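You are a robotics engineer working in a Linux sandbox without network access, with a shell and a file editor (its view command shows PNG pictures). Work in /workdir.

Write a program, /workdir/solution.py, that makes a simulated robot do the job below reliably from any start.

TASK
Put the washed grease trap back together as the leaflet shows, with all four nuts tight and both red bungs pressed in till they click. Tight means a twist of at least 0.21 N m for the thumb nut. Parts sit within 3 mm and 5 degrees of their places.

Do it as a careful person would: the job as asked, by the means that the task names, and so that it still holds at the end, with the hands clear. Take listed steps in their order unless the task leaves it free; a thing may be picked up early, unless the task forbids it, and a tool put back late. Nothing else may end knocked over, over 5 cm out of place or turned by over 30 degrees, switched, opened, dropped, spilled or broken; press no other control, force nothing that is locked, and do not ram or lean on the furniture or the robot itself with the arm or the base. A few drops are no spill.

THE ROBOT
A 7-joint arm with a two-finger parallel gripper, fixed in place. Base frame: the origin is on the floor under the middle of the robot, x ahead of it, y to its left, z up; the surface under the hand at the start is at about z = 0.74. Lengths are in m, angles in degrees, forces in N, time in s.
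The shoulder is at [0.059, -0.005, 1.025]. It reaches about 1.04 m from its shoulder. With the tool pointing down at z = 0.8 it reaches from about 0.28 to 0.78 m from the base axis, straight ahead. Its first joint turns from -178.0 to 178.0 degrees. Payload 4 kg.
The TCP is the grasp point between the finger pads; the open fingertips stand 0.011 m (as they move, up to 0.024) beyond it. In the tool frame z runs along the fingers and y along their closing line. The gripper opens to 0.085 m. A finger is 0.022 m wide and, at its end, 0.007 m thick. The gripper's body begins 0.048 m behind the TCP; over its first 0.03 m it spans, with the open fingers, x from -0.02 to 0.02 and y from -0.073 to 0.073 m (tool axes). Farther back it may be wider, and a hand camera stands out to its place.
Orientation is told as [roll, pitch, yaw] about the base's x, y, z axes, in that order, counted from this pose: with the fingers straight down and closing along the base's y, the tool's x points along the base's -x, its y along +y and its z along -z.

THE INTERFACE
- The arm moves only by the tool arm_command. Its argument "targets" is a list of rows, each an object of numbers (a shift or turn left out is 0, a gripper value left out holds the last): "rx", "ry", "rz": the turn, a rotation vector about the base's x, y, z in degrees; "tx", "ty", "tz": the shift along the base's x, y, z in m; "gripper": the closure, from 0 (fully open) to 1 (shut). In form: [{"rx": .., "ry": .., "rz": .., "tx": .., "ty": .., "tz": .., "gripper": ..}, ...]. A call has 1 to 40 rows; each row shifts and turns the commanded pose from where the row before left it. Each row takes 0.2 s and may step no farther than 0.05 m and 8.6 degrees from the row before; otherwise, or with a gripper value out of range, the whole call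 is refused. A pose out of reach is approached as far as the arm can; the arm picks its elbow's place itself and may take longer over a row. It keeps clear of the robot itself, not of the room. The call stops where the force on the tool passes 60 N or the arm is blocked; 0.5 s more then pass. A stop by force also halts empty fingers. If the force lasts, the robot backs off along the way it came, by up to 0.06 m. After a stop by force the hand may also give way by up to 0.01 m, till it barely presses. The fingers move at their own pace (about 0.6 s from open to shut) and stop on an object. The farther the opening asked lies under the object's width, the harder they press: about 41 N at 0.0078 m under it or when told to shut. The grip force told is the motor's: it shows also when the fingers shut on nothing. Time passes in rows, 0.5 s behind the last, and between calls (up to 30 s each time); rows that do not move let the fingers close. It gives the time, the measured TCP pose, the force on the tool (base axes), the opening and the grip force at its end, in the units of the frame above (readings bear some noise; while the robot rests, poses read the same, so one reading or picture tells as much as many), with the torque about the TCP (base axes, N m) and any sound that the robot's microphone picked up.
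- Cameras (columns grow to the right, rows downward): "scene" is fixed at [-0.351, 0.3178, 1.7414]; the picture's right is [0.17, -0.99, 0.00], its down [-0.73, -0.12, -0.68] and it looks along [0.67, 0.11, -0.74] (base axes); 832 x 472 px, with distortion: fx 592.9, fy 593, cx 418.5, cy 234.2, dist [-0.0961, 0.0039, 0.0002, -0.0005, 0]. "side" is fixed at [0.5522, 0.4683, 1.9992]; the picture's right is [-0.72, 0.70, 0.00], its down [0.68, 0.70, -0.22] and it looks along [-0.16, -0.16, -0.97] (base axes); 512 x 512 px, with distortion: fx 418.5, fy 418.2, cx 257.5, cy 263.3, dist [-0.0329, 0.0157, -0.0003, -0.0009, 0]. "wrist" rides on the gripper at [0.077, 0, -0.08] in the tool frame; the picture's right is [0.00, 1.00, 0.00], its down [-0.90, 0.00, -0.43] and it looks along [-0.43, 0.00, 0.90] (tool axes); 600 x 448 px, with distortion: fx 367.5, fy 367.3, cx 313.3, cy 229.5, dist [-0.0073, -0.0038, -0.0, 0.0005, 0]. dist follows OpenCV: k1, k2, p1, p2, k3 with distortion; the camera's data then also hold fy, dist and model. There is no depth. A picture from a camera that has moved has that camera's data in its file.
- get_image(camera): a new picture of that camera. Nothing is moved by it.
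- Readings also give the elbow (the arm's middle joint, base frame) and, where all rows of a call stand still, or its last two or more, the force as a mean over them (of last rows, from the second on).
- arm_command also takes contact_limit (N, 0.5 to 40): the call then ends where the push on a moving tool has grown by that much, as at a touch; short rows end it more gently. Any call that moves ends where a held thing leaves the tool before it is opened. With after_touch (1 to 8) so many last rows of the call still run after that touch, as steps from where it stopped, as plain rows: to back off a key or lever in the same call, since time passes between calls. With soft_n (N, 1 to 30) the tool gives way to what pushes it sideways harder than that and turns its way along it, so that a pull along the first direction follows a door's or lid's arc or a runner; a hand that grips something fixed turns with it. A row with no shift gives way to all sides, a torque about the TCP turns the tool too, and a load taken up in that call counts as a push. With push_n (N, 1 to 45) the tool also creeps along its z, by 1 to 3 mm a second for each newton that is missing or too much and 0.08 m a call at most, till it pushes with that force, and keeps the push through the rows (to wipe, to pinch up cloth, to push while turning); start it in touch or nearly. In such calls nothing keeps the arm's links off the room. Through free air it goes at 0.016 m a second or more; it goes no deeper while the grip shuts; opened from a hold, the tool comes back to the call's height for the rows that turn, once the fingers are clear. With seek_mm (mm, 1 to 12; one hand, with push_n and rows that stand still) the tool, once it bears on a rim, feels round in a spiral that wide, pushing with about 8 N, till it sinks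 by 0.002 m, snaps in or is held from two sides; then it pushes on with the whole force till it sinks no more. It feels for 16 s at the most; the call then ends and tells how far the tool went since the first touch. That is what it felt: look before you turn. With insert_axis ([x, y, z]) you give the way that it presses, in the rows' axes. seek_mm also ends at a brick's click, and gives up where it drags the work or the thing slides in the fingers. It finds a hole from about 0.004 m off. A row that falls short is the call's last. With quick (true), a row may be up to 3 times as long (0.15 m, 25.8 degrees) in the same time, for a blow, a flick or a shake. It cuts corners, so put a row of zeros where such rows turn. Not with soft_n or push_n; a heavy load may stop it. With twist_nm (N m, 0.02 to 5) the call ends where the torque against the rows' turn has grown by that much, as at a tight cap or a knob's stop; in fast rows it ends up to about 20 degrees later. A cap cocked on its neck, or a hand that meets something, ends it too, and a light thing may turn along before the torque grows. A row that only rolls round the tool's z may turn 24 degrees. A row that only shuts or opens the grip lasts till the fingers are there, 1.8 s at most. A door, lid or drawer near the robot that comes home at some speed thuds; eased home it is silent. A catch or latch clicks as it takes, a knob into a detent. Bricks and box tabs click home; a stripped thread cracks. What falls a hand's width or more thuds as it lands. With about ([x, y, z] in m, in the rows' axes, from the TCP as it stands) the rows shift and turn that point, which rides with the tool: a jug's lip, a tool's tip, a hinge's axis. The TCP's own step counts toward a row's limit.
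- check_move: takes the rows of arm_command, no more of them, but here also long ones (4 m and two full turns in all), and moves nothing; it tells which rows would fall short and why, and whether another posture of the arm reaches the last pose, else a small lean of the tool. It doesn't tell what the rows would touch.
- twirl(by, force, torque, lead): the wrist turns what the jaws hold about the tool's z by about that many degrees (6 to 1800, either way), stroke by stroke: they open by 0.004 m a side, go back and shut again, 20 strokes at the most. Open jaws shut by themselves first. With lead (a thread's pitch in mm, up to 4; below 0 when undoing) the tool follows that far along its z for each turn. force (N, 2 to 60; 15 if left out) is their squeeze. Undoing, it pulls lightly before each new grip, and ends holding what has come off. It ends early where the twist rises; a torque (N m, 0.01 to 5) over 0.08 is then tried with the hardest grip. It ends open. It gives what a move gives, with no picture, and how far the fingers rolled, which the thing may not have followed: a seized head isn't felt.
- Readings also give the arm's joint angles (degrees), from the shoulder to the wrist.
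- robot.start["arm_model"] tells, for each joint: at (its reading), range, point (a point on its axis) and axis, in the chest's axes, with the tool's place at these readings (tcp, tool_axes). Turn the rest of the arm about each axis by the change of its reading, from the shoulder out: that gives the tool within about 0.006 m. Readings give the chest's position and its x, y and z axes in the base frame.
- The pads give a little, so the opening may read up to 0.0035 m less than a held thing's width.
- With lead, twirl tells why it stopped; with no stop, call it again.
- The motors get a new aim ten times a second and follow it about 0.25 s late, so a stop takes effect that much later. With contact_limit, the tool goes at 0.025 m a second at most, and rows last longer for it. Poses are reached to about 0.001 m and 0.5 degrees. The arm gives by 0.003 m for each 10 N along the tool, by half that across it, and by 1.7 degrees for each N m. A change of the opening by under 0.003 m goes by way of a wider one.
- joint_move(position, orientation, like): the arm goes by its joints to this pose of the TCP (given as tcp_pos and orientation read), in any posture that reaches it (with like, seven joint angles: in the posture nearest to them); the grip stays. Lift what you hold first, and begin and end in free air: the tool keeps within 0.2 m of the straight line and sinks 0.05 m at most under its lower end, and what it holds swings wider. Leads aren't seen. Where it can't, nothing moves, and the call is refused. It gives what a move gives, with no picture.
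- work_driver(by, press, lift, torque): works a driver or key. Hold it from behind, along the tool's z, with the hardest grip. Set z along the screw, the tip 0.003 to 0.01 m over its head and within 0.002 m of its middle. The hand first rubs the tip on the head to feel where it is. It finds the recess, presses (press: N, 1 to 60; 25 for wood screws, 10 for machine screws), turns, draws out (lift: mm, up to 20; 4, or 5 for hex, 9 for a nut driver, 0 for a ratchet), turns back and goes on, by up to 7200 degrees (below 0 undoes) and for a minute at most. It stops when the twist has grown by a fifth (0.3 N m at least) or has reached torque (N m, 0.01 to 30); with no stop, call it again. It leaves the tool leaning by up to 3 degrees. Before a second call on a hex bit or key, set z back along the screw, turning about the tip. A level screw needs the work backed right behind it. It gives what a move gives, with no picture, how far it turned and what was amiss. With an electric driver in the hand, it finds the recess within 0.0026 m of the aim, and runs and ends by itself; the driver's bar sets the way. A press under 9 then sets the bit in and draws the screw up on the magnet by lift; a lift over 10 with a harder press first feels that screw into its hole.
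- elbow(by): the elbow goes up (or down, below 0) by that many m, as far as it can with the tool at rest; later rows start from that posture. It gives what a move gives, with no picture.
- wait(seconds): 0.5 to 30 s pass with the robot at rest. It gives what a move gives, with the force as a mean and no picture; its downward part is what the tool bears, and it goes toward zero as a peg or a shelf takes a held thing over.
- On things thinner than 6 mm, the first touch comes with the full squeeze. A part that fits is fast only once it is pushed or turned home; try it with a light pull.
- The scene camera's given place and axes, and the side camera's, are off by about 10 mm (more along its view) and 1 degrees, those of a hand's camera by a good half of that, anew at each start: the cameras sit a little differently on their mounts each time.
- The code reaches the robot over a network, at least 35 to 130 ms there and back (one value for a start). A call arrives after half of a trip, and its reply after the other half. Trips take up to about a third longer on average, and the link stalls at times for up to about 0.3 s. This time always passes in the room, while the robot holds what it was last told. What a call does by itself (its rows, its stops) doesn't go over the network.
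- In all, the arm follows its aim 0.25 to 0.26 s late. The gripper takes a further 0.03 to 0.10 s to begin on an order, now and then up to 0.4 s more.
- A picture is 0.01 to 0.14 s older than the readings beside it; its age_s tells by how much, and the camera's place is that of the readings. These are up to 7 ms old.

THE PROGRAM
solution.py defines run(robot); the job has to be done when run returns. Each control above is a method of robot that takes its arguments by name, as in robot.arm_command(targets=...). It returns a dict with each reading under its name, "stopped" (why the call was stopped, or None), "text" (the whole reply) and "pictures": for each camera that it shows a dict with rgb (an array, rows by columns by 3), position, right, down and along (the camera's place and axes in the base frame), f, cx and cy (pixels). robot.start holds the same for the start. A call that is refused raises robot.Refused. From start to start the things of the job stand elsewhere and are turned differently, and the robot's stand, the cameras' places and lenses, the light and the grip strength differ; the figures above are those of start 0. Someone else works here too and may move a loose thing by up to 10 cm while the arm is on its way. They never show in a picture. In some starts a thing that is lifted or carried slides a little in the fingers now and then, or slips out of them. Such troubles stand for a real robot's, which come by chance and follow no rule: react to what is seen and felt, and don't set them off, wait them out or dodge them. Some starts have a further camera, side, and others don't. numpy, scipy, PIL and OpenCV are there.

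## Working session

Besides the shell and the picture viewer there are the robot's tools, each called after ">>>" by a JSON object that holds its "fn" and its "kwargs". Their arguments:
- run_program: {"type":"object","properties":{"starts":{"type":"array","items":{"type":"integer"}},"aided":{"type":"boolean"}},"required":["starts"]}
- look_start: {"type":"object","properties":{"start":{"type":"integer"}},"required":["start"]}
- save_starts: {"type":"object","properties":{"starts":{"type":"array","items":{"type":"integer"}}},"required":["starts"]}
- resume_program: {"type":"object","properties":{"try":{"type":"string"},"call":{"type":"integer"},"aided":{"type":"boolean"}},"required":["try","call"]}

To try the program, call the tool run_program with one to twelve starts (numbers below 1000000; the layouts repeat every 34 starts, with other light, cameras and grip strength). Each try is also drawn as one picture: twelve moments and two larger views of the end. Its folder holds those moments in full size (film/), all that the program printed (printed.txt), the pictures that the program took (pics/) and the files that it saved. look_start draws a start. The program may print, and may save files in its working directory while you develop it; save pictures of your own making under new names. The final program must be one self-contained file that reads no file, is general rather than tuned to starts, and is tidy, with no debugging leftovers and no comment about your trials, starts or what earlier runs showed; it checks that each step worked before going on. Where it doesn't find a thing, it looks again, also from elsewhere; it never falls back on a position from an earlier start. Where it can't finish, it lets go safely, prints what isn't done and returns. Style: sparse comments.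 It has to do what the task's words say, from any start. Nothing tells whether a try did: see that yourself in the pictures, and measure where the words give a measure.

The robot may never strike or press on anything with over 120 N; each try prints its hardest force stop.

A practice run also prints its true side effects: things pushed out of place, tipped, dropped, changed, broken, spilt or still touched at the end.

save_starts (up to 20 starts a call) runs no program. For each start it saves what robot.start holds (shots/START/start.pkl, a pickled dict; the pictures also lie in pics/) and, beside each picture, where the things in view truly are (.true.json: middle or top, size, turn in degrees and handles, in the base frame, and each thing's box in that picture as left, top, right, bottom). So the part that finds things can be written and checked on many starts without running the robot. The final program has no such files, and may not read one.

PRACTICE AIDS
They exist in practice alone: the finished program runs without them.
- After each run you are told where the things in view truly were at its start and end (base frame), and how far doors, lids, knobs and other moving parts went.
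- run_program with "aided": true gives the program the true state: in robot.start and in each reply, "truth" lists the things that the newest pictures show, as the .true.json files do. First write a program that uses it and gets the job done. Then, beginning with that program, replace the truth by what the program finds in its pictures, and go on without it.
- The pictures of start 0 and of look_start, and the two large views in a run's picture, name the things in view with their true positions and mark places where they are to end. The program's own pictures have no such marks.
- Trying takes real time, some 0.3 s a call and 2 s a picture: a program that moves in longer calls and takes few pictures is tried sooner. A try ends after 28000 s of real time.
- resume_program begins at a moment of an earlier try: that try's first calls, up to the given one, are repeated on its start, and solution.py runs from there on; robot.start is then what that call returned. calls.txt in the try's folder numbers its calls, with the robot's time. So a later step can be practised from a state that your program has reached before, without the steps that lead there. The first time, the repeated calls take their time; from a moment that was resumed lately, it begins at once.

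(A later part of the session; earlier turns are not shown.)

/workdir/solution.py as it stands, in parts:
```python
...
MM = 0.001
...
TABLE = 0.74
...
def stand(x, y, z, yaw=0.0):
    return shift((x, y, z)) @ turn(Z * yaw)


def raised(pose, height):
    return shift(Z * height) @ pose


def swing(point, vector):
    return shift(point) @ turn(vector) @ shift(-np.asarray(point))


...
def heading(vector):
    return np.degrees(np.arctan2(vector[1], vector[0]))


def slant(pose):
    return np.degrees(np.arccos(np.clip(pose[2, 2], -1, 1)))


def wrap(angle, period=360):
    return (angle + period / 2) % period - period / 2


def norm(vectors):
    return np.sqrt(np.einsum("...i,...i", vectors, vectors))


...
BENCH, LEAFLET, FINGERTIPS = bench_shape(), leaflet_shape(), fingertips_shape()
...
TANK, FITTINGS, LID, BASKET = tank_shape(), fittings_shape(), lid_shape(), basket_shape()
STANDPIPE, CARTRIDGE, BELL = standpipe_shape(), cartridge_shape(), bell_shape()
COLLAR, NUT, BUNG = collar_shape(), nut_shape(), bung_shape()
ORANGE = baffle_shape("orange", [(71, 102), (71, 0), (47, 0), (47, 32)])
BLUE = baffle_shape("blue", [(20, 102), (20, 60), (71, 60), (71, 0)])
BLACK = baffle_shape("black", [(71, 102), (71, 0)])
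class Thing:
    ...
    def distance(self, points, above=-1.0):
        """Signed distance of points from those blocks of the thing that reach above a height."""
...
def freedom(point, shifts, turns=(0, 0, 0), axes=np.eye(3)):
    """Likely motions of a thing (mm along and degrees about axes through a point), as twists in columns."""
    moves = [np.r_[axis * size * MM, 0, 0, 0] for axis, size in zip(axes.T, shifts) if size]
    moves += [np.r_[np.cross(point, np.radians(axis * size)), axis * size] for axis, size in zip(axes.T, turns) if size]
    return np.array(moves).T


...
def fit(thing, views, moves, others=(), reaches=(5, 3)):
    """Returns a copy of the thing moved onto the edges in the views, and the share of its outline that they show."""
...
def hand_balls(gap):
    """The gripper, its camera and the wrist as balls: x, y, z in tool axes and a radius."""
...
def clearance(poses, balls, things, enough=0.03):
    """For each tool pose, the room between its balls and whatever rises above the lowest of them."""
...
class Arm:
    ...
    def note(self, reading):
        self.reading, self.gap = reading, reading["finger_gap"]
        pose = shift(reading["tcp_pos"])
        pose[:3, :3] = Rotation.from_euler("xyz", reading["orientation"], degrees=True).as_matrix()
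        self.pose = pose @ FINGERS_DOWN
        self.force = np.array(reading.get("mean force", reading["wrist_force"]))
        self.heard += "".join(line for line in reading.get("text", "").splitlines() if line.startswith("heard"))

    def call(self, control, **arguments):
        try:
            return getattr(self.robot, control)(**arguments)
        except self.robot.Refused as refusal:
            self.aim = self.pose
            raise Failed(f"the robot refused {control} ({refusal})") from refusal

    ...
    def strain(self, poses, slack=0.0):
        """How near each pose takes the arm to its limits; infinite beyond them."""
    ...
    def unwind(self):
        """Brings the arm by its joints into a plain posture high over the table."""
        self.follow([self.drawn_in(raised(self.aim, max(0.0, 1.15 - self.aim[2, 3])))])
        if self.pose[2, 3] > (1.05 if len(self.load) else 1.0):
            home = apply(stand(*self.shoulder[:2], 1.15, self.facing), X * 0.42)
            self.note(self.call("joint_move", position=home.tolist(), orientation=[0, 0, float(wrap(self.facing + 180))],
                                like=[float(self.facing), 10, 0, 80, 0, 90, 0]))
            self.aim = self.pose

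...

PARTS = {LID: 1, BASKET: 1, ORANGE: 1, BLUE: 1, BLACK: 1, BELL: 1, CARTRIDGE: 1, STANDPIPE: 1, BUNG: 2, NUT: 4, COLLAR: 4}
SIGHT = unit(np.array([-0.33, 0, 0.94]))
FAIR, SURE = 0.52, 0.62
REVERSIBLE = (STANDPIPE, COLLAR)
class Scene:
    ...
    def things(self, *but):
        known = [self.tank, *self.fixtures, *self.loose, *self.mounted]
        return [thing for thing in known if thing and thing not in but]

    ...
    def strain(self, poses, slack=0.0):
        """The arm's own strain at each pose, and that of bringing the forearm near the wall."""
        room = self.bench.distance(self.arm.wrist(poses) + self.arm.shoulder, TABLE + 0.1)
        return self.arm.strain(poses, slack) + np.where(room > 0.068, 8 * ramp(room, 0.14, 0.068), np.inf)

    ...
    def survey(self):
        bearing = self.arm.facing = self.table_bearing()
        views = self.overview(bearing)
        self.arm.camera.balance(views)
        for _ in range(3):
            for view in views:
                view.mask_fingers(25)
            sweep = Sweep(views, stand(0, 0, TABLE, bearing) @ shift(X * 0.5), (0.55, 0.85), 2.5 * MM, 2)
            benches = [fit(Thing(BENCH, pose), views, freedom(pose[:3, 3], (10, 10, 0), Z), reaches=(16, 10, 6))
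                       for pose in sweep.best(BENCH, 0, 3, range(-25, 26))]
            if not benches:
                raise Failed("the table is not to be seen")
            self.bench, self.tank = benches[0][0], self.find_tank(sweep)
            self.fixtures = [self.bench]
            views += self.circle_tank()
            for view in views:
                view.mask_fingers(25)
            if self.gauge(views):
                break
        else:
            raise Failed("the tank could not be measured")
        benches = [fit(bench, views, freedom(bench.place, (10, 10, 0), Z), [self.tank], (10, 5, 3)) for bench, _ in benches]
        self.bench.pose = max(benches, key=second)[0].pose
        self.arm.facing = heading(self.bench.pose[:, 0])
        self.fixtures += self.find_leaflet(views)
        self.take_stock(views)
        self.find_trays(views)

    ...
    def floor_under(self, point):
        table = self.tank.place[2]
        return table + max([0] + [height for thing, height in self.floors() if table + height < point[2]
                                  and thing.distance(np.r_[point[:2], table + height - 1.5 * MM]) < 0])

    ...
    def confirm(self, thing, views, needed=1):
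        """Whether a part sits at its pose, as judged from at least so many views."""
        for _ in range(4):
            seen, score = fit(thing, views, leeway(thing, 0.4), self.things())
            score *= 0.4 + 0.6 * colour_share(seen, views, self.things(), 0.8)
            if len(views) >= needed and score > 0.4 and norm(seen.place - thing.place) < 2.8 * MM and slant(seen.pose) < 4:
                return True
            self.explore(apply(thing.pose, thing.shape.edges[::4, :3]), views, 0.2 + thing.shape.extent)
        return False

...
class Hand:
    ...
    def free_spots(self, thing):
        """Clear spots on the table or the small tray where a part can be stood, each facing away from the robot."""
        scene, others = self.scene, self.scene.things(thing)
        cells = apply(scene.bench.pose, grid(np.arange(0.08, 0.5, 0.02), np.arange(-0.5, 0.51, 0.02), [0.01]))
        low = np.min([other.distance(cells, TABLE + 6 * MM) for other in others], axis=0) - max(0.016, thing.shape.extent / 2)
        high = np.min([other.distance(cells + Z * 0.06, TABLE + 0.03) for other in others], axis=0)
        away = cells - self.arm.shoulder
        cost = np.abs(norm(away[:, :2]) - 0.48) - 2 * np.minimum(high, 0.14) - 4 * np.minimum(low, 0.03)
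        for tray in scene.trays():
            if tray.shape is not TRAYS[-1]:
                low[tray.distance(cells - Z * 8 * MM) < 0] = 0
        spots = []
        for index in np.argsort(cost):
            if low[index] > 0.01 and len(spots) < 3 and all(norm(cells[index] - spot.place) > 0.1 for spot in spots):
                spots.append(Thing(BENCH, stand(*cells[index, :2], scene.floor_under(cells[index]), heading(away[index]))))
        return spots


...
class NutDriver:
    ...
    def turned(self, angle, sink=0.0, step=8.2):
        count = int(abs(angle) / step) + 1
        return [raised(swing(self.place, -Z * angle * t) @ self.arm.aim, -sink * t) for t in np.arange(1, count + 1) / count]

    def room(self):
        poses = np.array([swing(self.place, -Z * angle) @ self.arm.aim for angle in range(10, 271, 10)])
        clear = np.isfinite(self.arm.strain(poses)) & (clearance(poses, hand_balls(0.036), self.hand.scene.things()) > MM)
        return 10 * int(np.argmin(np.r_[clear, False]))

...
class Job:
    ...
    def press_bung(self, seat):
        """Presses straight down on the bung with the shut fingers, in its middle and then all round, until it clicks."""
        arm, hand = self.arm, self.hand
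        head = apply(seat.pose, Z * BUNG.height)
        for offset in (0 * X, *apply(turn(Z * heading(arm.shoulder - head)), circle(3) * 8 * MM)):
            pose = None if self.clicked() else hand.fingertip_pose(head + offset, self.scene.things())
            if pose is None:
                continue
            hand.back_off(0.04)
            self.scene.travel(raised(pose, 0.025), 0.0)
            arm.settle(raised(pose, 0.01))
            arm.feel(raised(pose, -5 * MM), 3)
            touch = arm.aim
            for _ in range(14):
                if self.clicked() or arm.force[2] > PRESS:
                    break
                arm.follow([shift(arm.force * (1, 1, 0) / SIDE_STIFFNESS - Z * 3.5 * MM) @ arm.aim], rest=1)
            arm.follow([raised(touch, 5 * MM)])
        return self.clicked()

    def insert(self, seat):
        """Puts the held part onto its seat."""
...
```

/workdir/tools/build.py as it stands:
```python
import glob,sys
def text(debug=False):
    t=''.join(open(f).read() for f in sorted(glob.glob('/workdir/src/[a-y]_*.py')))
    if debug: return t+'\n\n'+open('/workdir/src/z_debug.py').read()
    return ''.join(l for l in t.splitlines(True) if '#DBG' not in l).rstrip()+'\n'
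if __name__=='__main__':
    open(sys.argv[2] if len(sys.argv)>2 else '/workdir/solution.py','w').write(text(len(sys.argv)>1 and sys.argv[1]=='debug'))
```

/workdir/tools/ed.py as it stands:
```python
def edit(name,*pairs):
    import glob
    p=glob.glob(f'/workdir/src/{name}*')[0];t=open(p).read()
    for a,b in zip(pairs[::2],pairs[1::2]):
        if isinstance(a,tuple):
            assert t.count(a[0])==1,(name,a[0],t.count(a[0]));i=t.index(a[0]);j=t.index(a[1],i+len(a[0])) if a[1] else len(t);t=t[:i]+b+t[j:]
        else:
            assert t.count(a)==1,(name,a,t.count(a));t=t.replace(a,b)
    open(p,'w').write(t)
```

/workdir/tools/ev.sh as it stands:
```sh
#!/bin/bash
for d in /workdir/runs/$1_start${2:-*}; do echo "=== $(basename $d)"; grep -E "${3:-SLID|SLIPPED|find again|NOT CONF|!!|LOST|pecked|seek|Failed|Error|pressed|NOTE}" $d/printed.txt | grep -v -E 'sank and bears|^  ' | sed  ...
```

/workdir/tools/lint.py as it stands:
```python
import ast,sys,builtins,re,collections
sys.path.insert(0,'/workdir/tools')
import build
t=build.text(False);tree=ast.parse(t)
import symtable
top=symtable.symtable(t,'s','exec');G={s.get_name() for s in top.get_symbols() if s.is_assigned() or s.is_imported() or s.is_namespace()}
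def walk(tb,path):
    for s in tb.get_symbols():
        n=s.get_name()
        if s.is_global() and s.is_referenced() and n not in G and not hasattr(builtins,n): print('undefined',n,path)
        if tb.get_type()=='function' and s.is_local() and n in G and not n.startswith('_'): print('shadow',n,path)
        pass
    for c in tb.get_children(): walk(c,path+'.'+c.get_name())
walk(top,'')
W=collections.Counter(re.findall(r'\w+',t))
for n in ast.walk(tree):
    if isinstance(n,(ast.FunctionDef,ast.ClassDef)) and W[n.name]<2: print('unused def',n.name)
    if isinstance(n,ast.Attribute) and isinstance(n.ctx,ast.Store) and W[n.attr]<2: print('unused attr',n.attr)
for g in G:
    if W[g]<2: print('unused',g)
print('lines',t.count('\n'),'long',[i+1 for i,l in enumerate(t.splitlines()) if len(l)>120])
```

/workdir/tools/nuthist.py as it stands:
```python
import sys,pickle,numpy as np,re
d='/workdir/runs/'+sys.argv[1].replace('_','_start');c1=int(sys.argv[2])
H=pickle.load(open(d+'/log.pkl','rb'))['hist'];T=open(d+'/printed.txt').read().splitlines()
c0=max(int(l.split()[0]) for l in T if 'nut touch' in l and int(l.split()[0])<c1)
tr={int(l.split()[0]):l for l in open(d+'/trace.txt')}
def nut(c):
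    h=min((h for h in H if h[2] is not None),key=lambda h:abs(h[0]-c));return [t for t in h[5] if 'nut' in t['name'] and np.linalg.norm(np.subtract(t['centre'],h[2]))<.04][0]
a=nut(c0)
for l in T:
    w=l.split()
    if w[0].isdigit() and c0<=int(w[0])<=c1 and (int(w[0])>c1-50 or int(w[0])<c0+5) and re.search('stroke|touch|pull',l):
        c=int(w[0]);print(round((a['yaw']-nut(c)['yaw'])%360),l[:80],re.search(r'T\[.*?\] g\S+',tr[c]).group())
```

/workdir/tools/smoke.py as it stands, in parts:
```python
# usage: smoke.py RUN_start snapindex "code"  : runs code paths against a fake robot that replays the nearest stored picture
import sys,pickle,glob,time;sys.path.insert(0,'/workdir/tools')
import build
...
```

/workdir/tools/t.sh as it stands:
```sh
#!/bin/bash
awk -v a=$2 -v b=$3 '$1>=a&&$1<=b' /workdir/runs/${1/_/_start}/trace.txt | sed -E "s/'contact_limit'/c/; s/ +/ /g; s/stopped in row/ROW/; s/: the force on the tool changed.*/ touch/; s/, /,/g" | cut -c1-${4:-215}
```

```bash
cd /workdir && cp -r src v/src_035pre && cat > /tmp/e.py <<'EOF'
import sys; sys.path.insert(0,'/workdir/tools')
from ed import edit
edit('d_', '''            self.note(self.call("joint_move", position=home.tolist(), orientation=[0, 0, float(wrap(self.facing + 180))],
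                                like=[float(self.facing), 10, 0, 80, 0, 90, 0]))
''','''            orientation, posture = [0, 0, float(wrap(self.facing + 180))], [float(self.facing), 10, 0, 80, 0, 90, 0]
            self.note(self.call("joint_move", position=home.tolist(), orientation=orientation, like=posture))
''')
edit('e_', '''PARTS = {LID: 1, BASKET: 1, ORANGE: 1, BLUE: 1, BLACK: 1, BELL: 1, CARTRIDGE: 1, STANDPIPE: 1, BUNG: 2, NUT: 4, COLLAR: 4}
''','''PARTS = {LID: 1, BASKET: 1, ORANGE: 1, BLUE: 1, BLACK: 1, BELL: 1, CARTRIDGE: 1, STANDPIPE: 1,
         BUNG: 2, NUT: 4, COLLAR: 4}
''','''        benches = [fit(bench, views, freedom(bench.place, (10, 10, 0), Z), [self.tank], (10, 5, 3)) for bench, _ in benches]
''','''        benches = [fit(bench, views, freedom(bench.place, (10, 10, 0), Z), [self.tank], (10, 5, 3))
                   for bench, _ in benches]
''','''            if len(views) >= needed and score > 0.4 and norm(seen.place - thing.place) < 2.8 * MM and slant(seen.pose) < 4:
''','''            in_place = norm(seen.place - thing.place) < 2.8 * MM and slant(seen.pose) < 4
            if len(views) >= needed and score > 0.4 and in_place:
''')
edit('f_','''        low = np.min([other.distance(cells, TABLE + 6 * MM) for other in others], axis=0) - max(0.016, thing.shape.extent / 2)
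''','''        low = np.min([other.distance(cells, TABLE + 6 * MM) for other in others], axis=0)
        low -= max(0.016, thing.shape.extent / 2)
''','''                spots.append(Thing(BENCH, stand(*cells[index, :2], scene.floor_under(cells[index]), heading(away[index]))))
''','''                pose = stand(*cells[index, :2], scene.floor_under(cells[index]), heading(away[index]))
                spots.append(Thing(BENCH, pose))
''')
edit('g_','''        return [raised(swing(self.place, -Z * angle * t) @ self.arm.aim, -sink * t) for t in np.arange(1, count + 1) / count]
''','''        return [raised(swing(self.place, -Z * angle * t) @ self.arm.aim, -sink * t)
                for t in np.arange(1, count + 1) / count]
''','''        clear = np.isfinite(self.arm.strain(poses)) & (clearance(poses, hand_balls(0.036), self.hand.scene.things()) > MM)
''','''        clear = clearance(poses, hand_balls(0.036), self.hand.scene.things()) > MM
        clear &= np.isfinite(self.arm.strain(poses))
''','''"""Presses straight down on the bung with the shut fingers, in its middle and then all round, until it clicks."""''',
'''"""Presses down on the bung with the shut fingers, in its middle and then all round, until it clicks."""''')
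EOF
python3 /tmp/e.py && python3 tools/build.py && python3 tools/lint.py && python3 -m py_compile solution.py && grep -n "log(\|keep(\|snapshot\|describe(\|truth\|open(" solution.py; cat tools/smoke.py | head -30; cp -r src v/src_035; cp solution.py v/final_035.py
```

```text
shadow hy .Shape.frame
shadow hy .Shape.block
shadow hy .tray_shape
undefined self .Scene.top
unused def run
unused run
lines 2316 long []
564:        dx, dy, xx, yy, xy = gradients(np.log(self.rgb + 60))
772:                flat = view.flatten(np.log(view.rgb + 60), plane, self.size)
# usage: smoke.py RUN_start snapindex "code"  : runs code paths against a fake robot that replays the nearest stored picture
import sys,pickle,glob,time;sys.path.insert(0,'/workdir/tools')
import build
exec(compile(build.text(True),'sol','exec'))
open('/tmp/sol.py','w').write(build.text(True))
d='/workdir/runs/'+sys.argv[1].replace('_','_start');L=pickle.load(open(d+'/log.pkl','rb'));M=L['views'];st=L['snaps'][int(sys.argv[2])]
F=sorted(glob.glob(d+'/pics/*_wrist.png'),key=lambda f:int(f.split('/')[-1].split('_')[0]))[-len(M):]
class Fake:
    class Refused(Exception): pass
    def __init__(s): s.T=st['aim'].copy();s.g=.085;s.t=0;s.start=dict(s.rd(),arm_model=st['model'])
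    def rd(s):
        return {'t':s.t,'tcp_pos':s.T[:3,3].tolist(),'orientation':Rotation.from_matrix((s.T@FINGERS_DOWN)[:3,:3]).as_euler('xyz',degrees=True).tolist(),'wrist_force':[0,0,0],'torque':[0,0,0],'finger_gap':s.g,'grip_force':0,'joint angles':[0]*6+[float(D.job.arm.posture(s.T)[2]) if D.job and hasattr(D.job,'arm') else 0],'chest position':[0,0,1.025],'stopped':None,'text':''}
    def arm_command(s,targets,**k):
        assert 1<=len(targets)<=40
        for r in targets:
            s.T=shift([r.get(a,0) for a in('tx','ty','tz')])@swing(s.T[:3,3],np.array([r.get(a,0.) for a in('rx','ry','rz')]))@s.T;s.t+=.2
            if 'gripper' in r: s.g=.085*(1-r['gripper'])
        return s.rd()
    def wait(s,seconds): return s.rd()
    def elbow(s,by): return s.rd()
    def get_image(s,camera):
        i=min(range(len(M)),key=lambda i:norm(M[i]['tool'][:3,3]-s.T[:3,3])+norm(turn_between(M[i]['tool'],s.T))/900)
        return {'pictures':{'wrist':dict(M[i],rgb=cv2.imread(F[i])[...,::-1])}}
D.robot=Spy(Fake());D.f=open('/dev/null','w');job=Job(D.robot);scene=s=job.scene;hand=job.hand;a=job.arm
a.camera.offset,a.camera.white=st['offset'],st['white']
s.tank=Thing(TANK,st['tank']);s.fixtures,s.loose,s.mounted=(_load(st[k]) for k in ('fixtures','loose','mounted'));s.bench=s.fixtures[0];a.facing=heading(s.bench.pose[:,0]);s.look()
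job.steps=steps=leaflet_steps(s.tank);t0=time.time()
try: exec(sys.argv[3])
except Failed as f: print('Failed',f)
print('time',time.time()-t0)
```

```bash
cd /workdir && export OMP_NUM_THREADS=1 OPENBLAS_NUM_THREADS=1 && cat tools/nutang.py tools/fin.sh; python3 tools/nutang.py 034 2>&1 | tail -30; ls runs | tail -20; df -h . | tail -1
```

```text
# total true turn of each nut from first touch to the end, against grip force
import sys,glob,pickle,re,numpy as np
R=[]
for r in sys.argv[1:]:
  for d in sorted(glob.glob(f'/workdir/runs/{r}_start*')):
    H=pickle.load(open(d+'/log.pkl','rb'))['hist'];T=open(d+'/printed.txt').read().splitlines()
    g=np.mean([float(l.split()[5]) for l in T if ' grip ' in l])
    ev=[(int(l.split()[0]),l) for l in T if re.search(' nut touch|NOTE tight|FAILED nut',l)]
    for (c0,l0),(c1,l1) in zip(ev,ev[1:]):
        if 'touch' in l0 and 'touch' not in l1:
            def nut(c):
                h=min((h for h in H if h[2] is not None),key=lambda h:abs(h[0]-c));n=[t for t in h[5] if 'nut' in t['name'] and np.linalg.norm(np.subtract(t['centre'],h[2]))<.04]
                return n[0] if n and abs(h[0]-c)<2 else None
            a,b=nut(c0),nut(c1)
            if a and b: R.append((round(g),round((a['yaw']-b['yaw'])%360),d.split('start')[-1]+':%d'%c1,d.split('/')[-1].replace('start','')))
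R.sort()
import itertools
for g,x in itertools.groupby(R,key=lambda r:r[0]): print(g,' '.join('%s(%s)'%(r[1],r[2]) for r in x))
#!/bin/bash
# merges log.txt into printed.txt and lists the events of a run
cd /workdir; date
for d in runs/$1_start*; do [ -f $d/log.txt ] && { cat $d/log.txt $d/printed.txt > /tmp/p.txt; rm -f $d/log.txt $d/printed.txt; cp /tmp/p.txt $d/printed.txt; }; done
tools/ev.sh $1 '*' 'NOT CONF|!!|LOST|Failed|Error|NOTE [^t]|Not |EXC' | grep -v "heard: snap" | cut -c1-150
17 170(58:916) 171(58:779) 175(58:1004)
19 171(54:481) 175(54:398) 176(54:708)
20 174(60:632) 177(60:546) 177(62:375) 178(60:960) 178(62:544) 180(62:638)
23 176(52:600) 178(52:427) 179(52:865)
25 176(61:515) 177(55:375) 177(61:687) 178(61:426) 179(55:568) 179(55:644)
28 172(56:552) 183(56:472) 183(56:721)
31 175(59:496) 176(59:849) 177(59:384)
32 170(53:714) 174(53:518) 174(57:497) 177(53:424) 179(57:417) 181(57:626)
35 173(73:747) 175(73:849) 177(73:955)
030_start33
030_start5
031_start33
031_start5
032_start33
032_start5
033_start33
033_start5
034_start52
034_start53
034_start54
034_start55
034_start56
034_start57
034_start58
034_start59
034_start60
034_start61
034_start62
034_start73
/dev/vda        252G  7.1G   75G   9% /
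```

```bash
cd /workdir && python3 tools/build.py debug && tail -30 solution.py
```

```text
    s=job.scene
    D.snaps.append(dict(call=D.calls,tank=s.tank.pose,fixtures=_dump(s.fixtures),loose=_dump(s.loose),mounted=_dump(s.mounted),left=len(job.steps),offset=job.arm.camera.offset,white=job.arm.camera.white,aim=job.arm.aim,asked=job.arm.asked_gap,model=D.robot.start['arm_model']))
class Spy:
    def __init__(s,r): s.r=r;s.start=dict(r.start);s.Refused=r.Refused
    def __getattr__(s,n):
        def f(**k):
            r=getattr(s.r,n)(**k);D.calls+=1;D.t=r.get('t',D.t)
            if r.get('truth'): D.truth=r['truth'];D.hist.append((D.calls,D.t,r.get('tcp_pos'),r.get('orientation'),r.get('finger_gap'),r['truth']))
            if n=='get_image': D.pic=r['pictures'][k['camera']]
            return r
        return f
_init=Job.__init__
def _spy_init(self,robot): D.job=self;_init(self,robot)
Job.__init__=_spy_init
_run=run
def run(robot):
    D.robot=Spy(robot);D.f=open('trace.txt','w');D.out=open('log.txt','w');t0=time.time()
    try:
        if RESUME:
            r=D.robot.wait(seconds=.5);st=D.st=min(pickle.loads(base64.b64decode(RESUME)),key=lambda s:norm(s['aim'][:3,3]-r['tcp_pos']));D.calls=st['call']+1;D.robot.start=dict(r,arm_model=st['model'])
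            def survey(s):
                a=s.arm;a.camera.offset,a.camera.white,a.aim,a.asked_gap=st['offset'],st['white'],st['aim'],st['asked']
                s.tank=Thing(TANK,st['tank']);s.fixtures,s.loose,s.mounted=(_load(st[k]) for k in ('fixtures','loose','mounted'));s.bench=s.fixtures[0];s.look()
            Scene.survey=survey;steps=leaflet_steps
            globals()['leaflet_steps']=lambda tank:steps(tank)[-st['left']:][:st.get('count',99)]
        _run(D.robot)
    except Exception: log('EXC',traceback.format_exc())
    D.f.close();c=D.job.arm.camera
    pickle.dump(dict(views=D.views,snaps=D.snaps,offset=c.offset,white=c.white,hist=D.hist),open('log.pkl','wb'))
    D.out.close();D.out=None;log('END left',len(D.job.steps or []),'real',time.time()-t0,'cpu',time.process_time())
```

>>> {"fn": "run_program", "kwargs": {"starts": [58,53,54,73], "aided": true}}

```text
start 58: the program ran to its end; ended at 2382 s after 1007 calls; force stops 0; side effects: none; picture: runs/035_start58/film.png
truly, at the start (base frame, m): grease trap tank middle [0.463, 0.469, 0.808], turned -144.0 degrees; strainer basket middle [0.633, 0.096, 0.794], turned 46.0 degrees; slotted black baffle middle [0.721, 0.192, 0.795], turned 46.0 degrees; blue weir baffle middle [0.688, 0.158, 0.795], turned 46.0 degrees; orange outlet baffle middle [0.755, 0.226, 0.795], turned 46.0 degrees; enzyme cartridge middle [0.556, 0.054, 0.788], turned -73.0 degrees; white standpipe middle [0.777, -0.007, 0.773], turned 158.0 degrees; grey trap bell middle [0.658, -0.047, 0.777], turned 30.0 degrees; grease trap lid middle [0.134, 0.61, 0.777], turned 37.0 degrees; nylon collar middle [0.151, 0.35, 0.748], turned 14.0 degrees; nylon collar middle [0.257, 0.384, 0.748], turned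 62.0 degrees; nylon collar middle [0.48, 0.266, 0.744], turned -163.0 degrees; nylon collar middle [0.268, 0.158, 0.744], turned -101.0 degrees; thumb nut middle [0.419, 0.045, 0.747], turned -178.0 degrees; thumb nut middle [0.194, 0.256, 0.747], turned 24.0 degrees; thumb nut middle [0.231, 0.206, 0.747], turned 33.0 degrees
truly, at the end (base frame, m): grease trap tank middle [0.462, 0.469, 0.808], turned -145.0 degrees; strainer basket middle [0.536, 0.521, 0.797], turned -144.0 degrees; slotted black baffle middle [0.499, 0.497, 0.798], turned -145.0 degrees; blue weir baffle middle [0.46, 0.466, 0.798], turned 35.0 degrees; orange outlet baffle middle [0.422, 0.441, 0.798], turned 35.0 degrees; enzyme cartridge middle [0.479, 0.482, 0.791], turned -63.0 degrees; white standpipe middle [0.389, 0.418, 0.78], turned 70.0 degrees; grey trap bell middle [0.389, 0.418, 0.812], turned 70.0 degrees; grease trap lid middle [0.463, 0.47, 0.878], turned 36.0 degrees; nylon collar middle [0.314, 0.431, 0.864], turned -29.0 degrees; nylon collar middle [0.378, 0.342, 0.864], turned -50.0 degrees; nylon collar middle [0.547, 0.597, 0.864], turned 170.0 degrees; nylon collar middle [0.61, 0.508, 0.864], turned 31.0 degrees; thumb nut middle [0.378, 0.342, 0.876], turned 110.0 degrees; thumb nut middle [0.314, 0.431, 0.876], turned -48.0 degrees; thumb nut middle [0.611, 0.508, 0.876], turned 128.0 degrees
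The grease trap is back together.
1007 v140 2382s END left 0 real 3.32e+03 cpu 130

start 53: the program ran to its end; ended at 1385 s after 717 calls; force stops 0; side effects: none; picture: runs/035_start53/film.png
truly, at the start (base frame, m): grease trap tank middle [0.466, 0.483, 0.808], turned -51.0 degrees; strainer basket middle [0.523, 0.164, 0.794], turned -46.0 degrees; slotted black baffle middle [0.647, 0.243, 0.795], turned 48.0 degrees; blue weir baffle middle [0.615, 0.208, 0.795], turned 48.0 degrees; orange outlet baffle middle [0.68, 0.279, 0.795], turned 48.0 degrees; enzyme cartridge middle [0.798, 0.297, 0.784], turned -4.0 degrees; white standpipe middle [0.676, 0.412, 0.773], turned -35.0 degrees; grey trap bell middle [0.567, 0.017, 0.777], turned -152.0 degrees; grease trap lid middle [0.09, 0.705, 0.777], turned -64.0 degrees; nylon collar middle [0.197, 0.473, 0.748], turned -18.0 degrees; nylon collar middle [0.239, 0.293, 0.744], turned 125.0 degrees; nylon collar middle [0.288, 0.218, 0.744], turned 136.0 degrees; nylon collar middle [0.386, 0.298, 0.748], turned 107.0 degrees; thumb nut middle [0.252, 0.418, 0.751], turned -86.0 degrees; thumb nut middle [0.352, 0.341, 0.751], turned -39.0 degrees; thumb nut middle [0.264, 0.352, 0.751], turned 49.0 degrees
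truly, at the end (base frame, m): grease trap tank middle [0.466, 0.483, 0.808], turned -51.0 degrees; strainer basket middle [0.411, 0.554, 0.797], turned -52.0 degrees; slotted black baffle middle [0.438, 0.519, 0.798], turned 129.0 degrees; blue weir baffle middle [0.469, 0.48, 0.798], turned 129.0 degrees; orange outlet baffle middle [0.497, 0.444, 0.798], turned 129.0 degrees; enzyme cartridge middle [0.453, 0.5, 0.791], turned -1.0 degrees; white standpipe middle [0.522, 0.413, 0.78], turned -122.0 degrees; grey trap bell middle [0.522, 0.414, 0.812], turned 162.0 degrees; grease trap lid middle [0.466, 0.484, 0.878], turned -51.0 degrees; nylon collar middle [0.513, 0.337, 0.864], turned -85.0 degrees; nylon collar middle [0.598, 0.405, 0.864], turned 124.0 degrees; nylon collar middle [0.419, 0.629, 0.864], turned -80.0 degrees; nylon collar middle [0.333, 0.56, 0.864], turned 100.0 degrees; thumb nut middle [0.334, 0.56, 0.876], turned 167.0 degrees; thumb nut middle [0.512, 0.337, 0.876], turned -174.0 degrees; thumb nut middle [0.598, 0.405, 0.876], turned -74.0 degrees
The grease trap is back together.
717 v137 1385s END left 0 real 1.96e+03 cpu 75.5

start 54: the program ran to its end; ended at 2271 s after 863 calls; force stops 0; side effects: none; picture: runs/035_start54/film.png
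truly, at the start (base frame, m): grease trap tank middle [0.506, 0.3, 0.808], turned -45.0 degrees; strainer basket middle [0.596, -0.008, 0.794], turned 115.0 degrees; slotted black baffle middle [0.721, 0.109, 0.795], turned 45.0 degrees; blue weir baffle middle [0.687, 0.076, 0.795], turned 45.0 degrees; orange outlet baffle middle [0.755, 0.144, 0.795], turned 45.0 degrees; enzyme cartridge middle [0.877, -0.04, 0.784], turned 118.0 degrees; white standpipe middle [0.706, 0.265, 0.773], turned 39.0 degrees; grey trap bell middle [0.687, -0.087, 0.777], turned -47.0 degrees; grease trap lid middle [0.272, 0.687, 0.777], turned -36.0 degrees; nylon collar middle [0.337, 0.193, 0.748], turned 127.0 degrees; nylon collar middle [0.248, 0.329, 0.744], turned 0.0 degrees; nylon collar middle [0.424, 0.18, 0.748], turned -117.0 degrees; nylon collar middle [0.367, 0.09, 0.744], turned 120.0 degrees; thumb nut middle [0.359, 0.266, 0.751], turned 39.0 degrees; thumb nut middle [0.406, 0.136, 0.751], turned -101.0 degrees; thumb nut middle [0.41, 0.032, 0.747], turned 90.0 degrees
truly, at the end (base frame, m): grease trap tank middle [0.506, 0.3, 0.808], turned -45.0 degrees; strainer basket middle [0.443, 0.364, 0.797], turned 135.0 degrees; slotted black baffle middle [0.473, 0.332, 0.798], turned 135.0 degrees; blue weir baffle middle [0.508, 0.298, 0.798], turned 135.0 degrees; orange outlet baffle middle [0.542, 0.265, 0.798], turned 135.0 degrees; enzyme cartridge middle [0.491, 0.316, 0.791], turned 88.0 degrees; white standpipe middle [0.569, 0.237, 0.78], turned -52.0 degrees; grey trap bell middle [0.569, 0.238, 0.812], turned -77.0 degrees; grease trap lid middle [0.506, 0.301, 0.878], turned -45.0 degrees; nylon collar middle [0.444, 0.44, 0.864], turned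 137.0 degrees; nylon collar middle [0.366, 0.363, 0.864], turned -50.0 degrees; nylon collar middle [0.568, 0.161, 0.864], turned -30.0 degrees; nylon collar middle [0.646, 0.238, 0.864], turned 119.0 degrees; thumb nut middle [0.568, 0.16, 0.876], turned -159.0 degrees; thumb nut middle [0.366, 0.363, 0.876], turned 154.0 degrees; thumb nut middle [0.646, 0.238, 0.876], turned -33.0 degrees
The grease trap is back together.
863 v157 2271s END left 0 real 3.56e+03 cpu 737

start 73: the program ran to its end; ended at 2031 s after 1090 calls; force stops 0; side effects: none; picture: runs/035_start73/film.png
truly, at the start (base frame, m): grease trap tank middle [0.504, 0.47, 0.808], turned -44.0 degrees; strainer basket middle [0.66, 0.15, 0.794], turned -128.0 degrees; slotted black baffle middle [0.721, 0.251, 0.795], turned 45.0 degrees; blue weir baffle middle [0.687, 0.218, 0.795], turned 45.0 degrees; orange outlet baffle middle [0.755, 0.285, 0.795], turned 45.0 degrees; enzyme cartridge middle [0.842, 0.197, 0.788], turned -148.0 degrees; white standpipe middle [0.891, 0.117, 0.773], turned -86.0 degrees; grey trap bell middle [0.721, -0.02, 0.773], turned -41.0 degrees; grease trap lid middle [0.154, 0.713, 0.776], turned -31.0 degrees; nylon collar middle [0.282, 0.395, 0.748], turned 160.0 degrees; nylon collar middle [0.497, 0.289, 0.748], turned -7.0 degrees; nylon collar middle [0.249, 0.432, 0.748], turned 139.0 degrees; nylon collar middle [0.383, 0.209, 0.744], turned 172.0 degrees; thumb nut middle [0.301, 0.455, 0.751], turned -157.0 degrees; thumb nut middle [0.444, 0.35, 0.751], turned -50.0 degrees; thumb nut middle [0.643, 0.508, 0.747], turned 24.0 degrees
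truly, at the end (base frame, m): grease trap tank middle [0.486, 0.45, 0.808], turned -52.0 degrees; strainer basket middle [0.431, 0.52, 0.797], turned -53.0 degrees; slotted black baffle middle [0.458, 0.486, 0.798], turned 128.0 degrees; blue weir baffle middle [0.489, 0.447, 0.798], turned 128.0 degrees; orange outlet baffle middle [0.517, 0.41, 0.798], turned 128.0 degrees; enzyme cartridge middle [0.473, 0.467, 0.791], turned -156.0 degrees; white standpipe middle [0.541, 0.379, 0.78], turned -162.0 degrees; grey trap bell middle [0.541, 0.379, 0.812], turned -68.0 degrees; grease trap lid middle [0.486, 0.449, 0.878], turned -52.0 degrees; nylon collar middle [0.442, 0.596, 0.864], turned 162.0 degrees; nylon collar middle [0.53, 0.304, 0.864], turned 96.0 degrees; nylon collar middle [0.617, 0.37, 0.864], turned 136.0 degrees; nylon collar middle [0.356, 0.529, 0.864], turned 164.0 degrees; thumb nut middle [0.617, 0.371, 0.876], turned 20.0 degrees; thumb nut middle [0.442, 0.597, 0.876], turned 164.0 degrees; thumb nut middle [0.53, 0.303, 0.876], turned -126.0 degrees
The grease trap is back together.
1090 v153 2031s END left 0 real 3e+03 cpu 270
```

```bash
cd /workdir && export OMP_NUM_THREADS=1 OPENBLAS_NUM_THREADS=1 && python3 tools/build.py && tools/fin.sh 035; python3 tools/nutang.py 035; grep -c "NOTE tight" runs/035_start*/printed.txt; grep -i -c "crack" runs/035_start*/trace.txt runs/035_start*/printed.txt; grep -c "heard: snap" runs/035_start*/printed.txt
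```

```text
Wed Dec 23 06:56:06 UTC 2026
=== 035_start53
=== 035_start54
556 v116 1281s NOTE chosen DRAG 25.7 [-0.000 -22 0.000] [0.359 0.266 0.752] 0.000
570 v118 1335s NOTE chosen DRAG 28 [-0.000 -22 0.000] [0.359 0.267 0.752] 0.000
673 v130 1678s NOTE chosen DRAG 26.9 [-22 0.000 0.000] [0.36 0.267 0.752] 3.33
683 v132 1726s NOTE chosen DRAG 30.4 [-22 0.000 0.000] [0.36 0.266 0.752] 3.76
697 v135 1780s NOTE chosen DRAG 27.9 [-22 0.000 0.000] [0.359 0.266 0.751] 1.3
=== 035_start58
257 v74 442s NOTE chosen DRAG 26.1 [22 0.000 0.000] [0.152 0.35 0.749] 0.000
268 v76 476s NOTE chosen DRAG 26.7 [-22 0.000 0.000] [0.257 0.384 0.749] 0.000
300 v84 552s NOTE chosen DRAG 29.3 [-22 0.000 0.000] [0.24 0.384 0.749] 5
=== 035_start73
4 v-1 14s NOTE unwound [51.2 14.7 8 70.4 -1.8 95.2 2]
286 v81 492s NOTE chosen DRAG 32.7 [20.3 -8.42 0.000] [0.249 0.432 0.749] 0.000
899 v119 1615s !!  stopped in row 2: the arm was blocked (hand on something outside) [1.3 1.7 -0.5] 0.1
912 v124 1634s NOTE chosen DRAG 29.5 [8.42 20.3 0.000] [0.642 0.507 0.748] 5.5
18 172(58:696) 175(58:845) 175(58:938)
19 174(54:554) 178(54:803) 233(54:454)
32 176(53:463) 178(53:382) 178(53:655)
35 177(73:767) 183(73:1010) 188(73:879)
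runs/035_start53/printed.txt:4
runs/035_start54/printed.txt:4
runs/035_start58/printed.txt:4
runs/035_start73/printed.txt:4
runs/035_start53/trace.txt:0
runs/035_start54/trace.txt:0
runs/035_start58/trace.txt:0
runs/035_start73/trace.txt:0
runs/035_start53/printed.txt:0
runs/035_start54/printed.txt:0
runs/035_start58/printed.txt:0
runs/035_start73/printed.txt:0
runs/035_start53/printed.txt:4
runs/035_start54/printed.txt:4
runs/035_start58/printed.txt:4
runs/035_start73/printed.txt:4
```

```bash
cd /workdir && export OMP_NUM_THREADS=1 OPENBLAS_NUM_THREADS=1 && python3 tools/nuthist.py 035_54 454 | tail -40 | cut -c1-200; tools/t.sh 035_73 893 903 | cut -c1-200
```

```text
0 365 v104 634s nut touch [-0.486 -0.057 8.2] 150 <err -0.2 -0.4 -0.9 t0> T[-0.01, -0.01, 0.04] g27.5/22
151 368 v104 641s pull [-0.1 4.27 -7.34] 0.000 <err -0.8 -0.1 -0.7 t0> T[0.02, 0.03, 0.04] g27.5/22
146 406 v106 751s stroke 0.14 240 False [-3.3 0.2 -1] 26.9 1.23 <err 0.7 -1.2 0.1 t0 T[0.04, 0.05, -0.01] g26.9/6
26 410 v106 767s stroke 0.14 240 False [-2.3 2.5 0.3] 27 0.401 <err 0.7 -1.2 0.3 t0 T[0.01, -0.02, 0.01] g27.0/6
212 414 v106 784s stroke 0.14 240 False [-3.3 -0.4 0.2] 27.3 0.000 <err 0.7 -1.2 0.9 T[0.0, 0.05, 0.02] g27.3/7
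221 418 v106 794s stroke 0.18 13.6 True [-1.7 0.5 -0.7] 27.4 0.000 <err 0.7 -1.2 0.9 T[-0.01, -0.08, -0.09] g27.4/18
223 422 v106 800s stroke 0.22 16.7 True [-0.8 0.2 0.6] 27.1 0.000 <err 0.7 -1.2 0.9  T[0.05, -0.04, -0.13] g27.1/21
229 426 v106 815s stroke 0.44 240 False [-2.8 -0.2 0.9] 27.5 0.000 <err 0.7 -1.2 0.9 T[-0.02, 0.04, 0.21] g27.5/19
230 430 v106 836s stroke 0.44 240 False [-2.7 0.3 0.1] 27.7 0.000 <err 0.7 -1.2 0.9  T[0.0, 0.0, 0.17] g27.7/22
231 434 v106 857s stroke 0.44 240 False [-2.1 1.4 -0.7] 27.8 0.000 <err 0.7 -1.2 0.9 T[0.0, 0.01, 0.24] g27.8/22
232 438 v106 877s stroke 0.44 240 False [-4.8 -1.6 0.2] 27.6 0.000 <err 0.7 -1.2 0.9 T[-0.02, 0.06, 0.22] g27.6/18
233 448 v107 905s stroke 0.44 240 False [-1.1 0.1 -0.1] 27.2 0.000 <err 0.1 -0.6 0.9 T[-0.07, 0.01, 0.22] g27.2/21
233 452 v107 924s stroke 0.44 240 False [-1.5 -1 1.1] 27.2 0.000 <err 0.1 -0.6 0.9 t T[0.01, 0.03, 0.19] g27.2/17
893 1608.3 n2 p[0.5849,0.486,0.8706] miss[15.4 2.7 16.4] [ 1.1 -2. -0.6] F[18.7 7.9 9.8] T[0.05,-0.14,-0.03] g0.1/30 j[39 52 -7 61 6 49 4] 
894 1609.3 n2 p[0.5848,0.4859,0.8707] miss[18.1 5.4 18.3] [ 1.4 -2.3 -0.6] F[23.2 11.8 10.9] T[0.11,-0.23,-0.04] g0.1/30 j[39 52 -7 62 6 48 4] 
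895 1610.2 n2 p[0.5827,0.4836,0.8708] miss[18.8 5.9 20.2] [ 1.8 -2.5 -0.6] F[24.8 15.2 11.3] T[0.17,-0.16,-0.02] g0.1/30 j[39 51 -7 64 6 47 4] 
896 1611.2 n2 p[0.579,0.4787,0.8708] miss[17.9 3.9 22. ] [ 1.5 -2.5 -0.6] F[21.6 9.2 15. ] T[0.06,-0.15,0.01] g0.1/30 j[38 50 -7 65 6 46 4] 
897 1612.2 n2 p[0.5789,0.4786,0.8709] miss[20.6 6.6 24. ] [ 1.8 -2.8 -0.7] F[27.6 15.2 16.1] T[0.13,-0.19,-0.02] g0.1/30 j[38 50 -7 66 6 46 4] 
898 1613.1 n2 p[0.5788,0.4785,0.8709] miss[23.3 9.4 25.9] [ 2.2 -3.3 -0.7] F[27.9 13.3 15.4] T[0.16,-0.23,-0.03] g0.1/30 j[38 50 -7 67 6 44 4] 
899 1614.6 n2 p[0.5787,0.4785,0.8708] miss[26. 12.2 27.7] [ 2.7 -3.9 -0.7] F[ 1.3 1.7 -0.5] T[0.03,-0.01,0.0] g0.1/30 j[38 49 -7 68 6 43 4] ROW 2: the arm was blocked (hand on something outside); the 
900 1615.6 n2 p[0.5782,0.4782,0.8711] miss[2.3 2.5 2.1] [ 0.4 -0.3 -0.1] F[5.4 5.2 0. ] T[0.06,-0.08,0.0] g0.1/30 j[38 49 -7 69 6 42 4] 
901 1617.0 n4 p[0.6096,0.5254,0.9261] miss[0.3 1.8 0. ] [-0.1 -0.1 -0.2] F[-0.5 0. 0.1] T[0.0,0.01,0.0] g0.1/30 j[41 60 -7 33 5 71 5] 
902 1620.4 n13 p[0.4709,0.4089,1.0797] miss[ 1.8 -0.3 0.7] [0. 0.3 0. ] F[ 0.01 -0.22 0.02] T[0.02,0.03,-0.03] g85.1/0 j[ 29 22 -17 80 -1 56 17] 
```

```bash
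cd /workdir && python3 tools/build.py && cmp solution.py v/final_035.py && md5sum solution.py
```

```text
bf38e6140ed110922fe71d5b0f4966c9  solution.py
```

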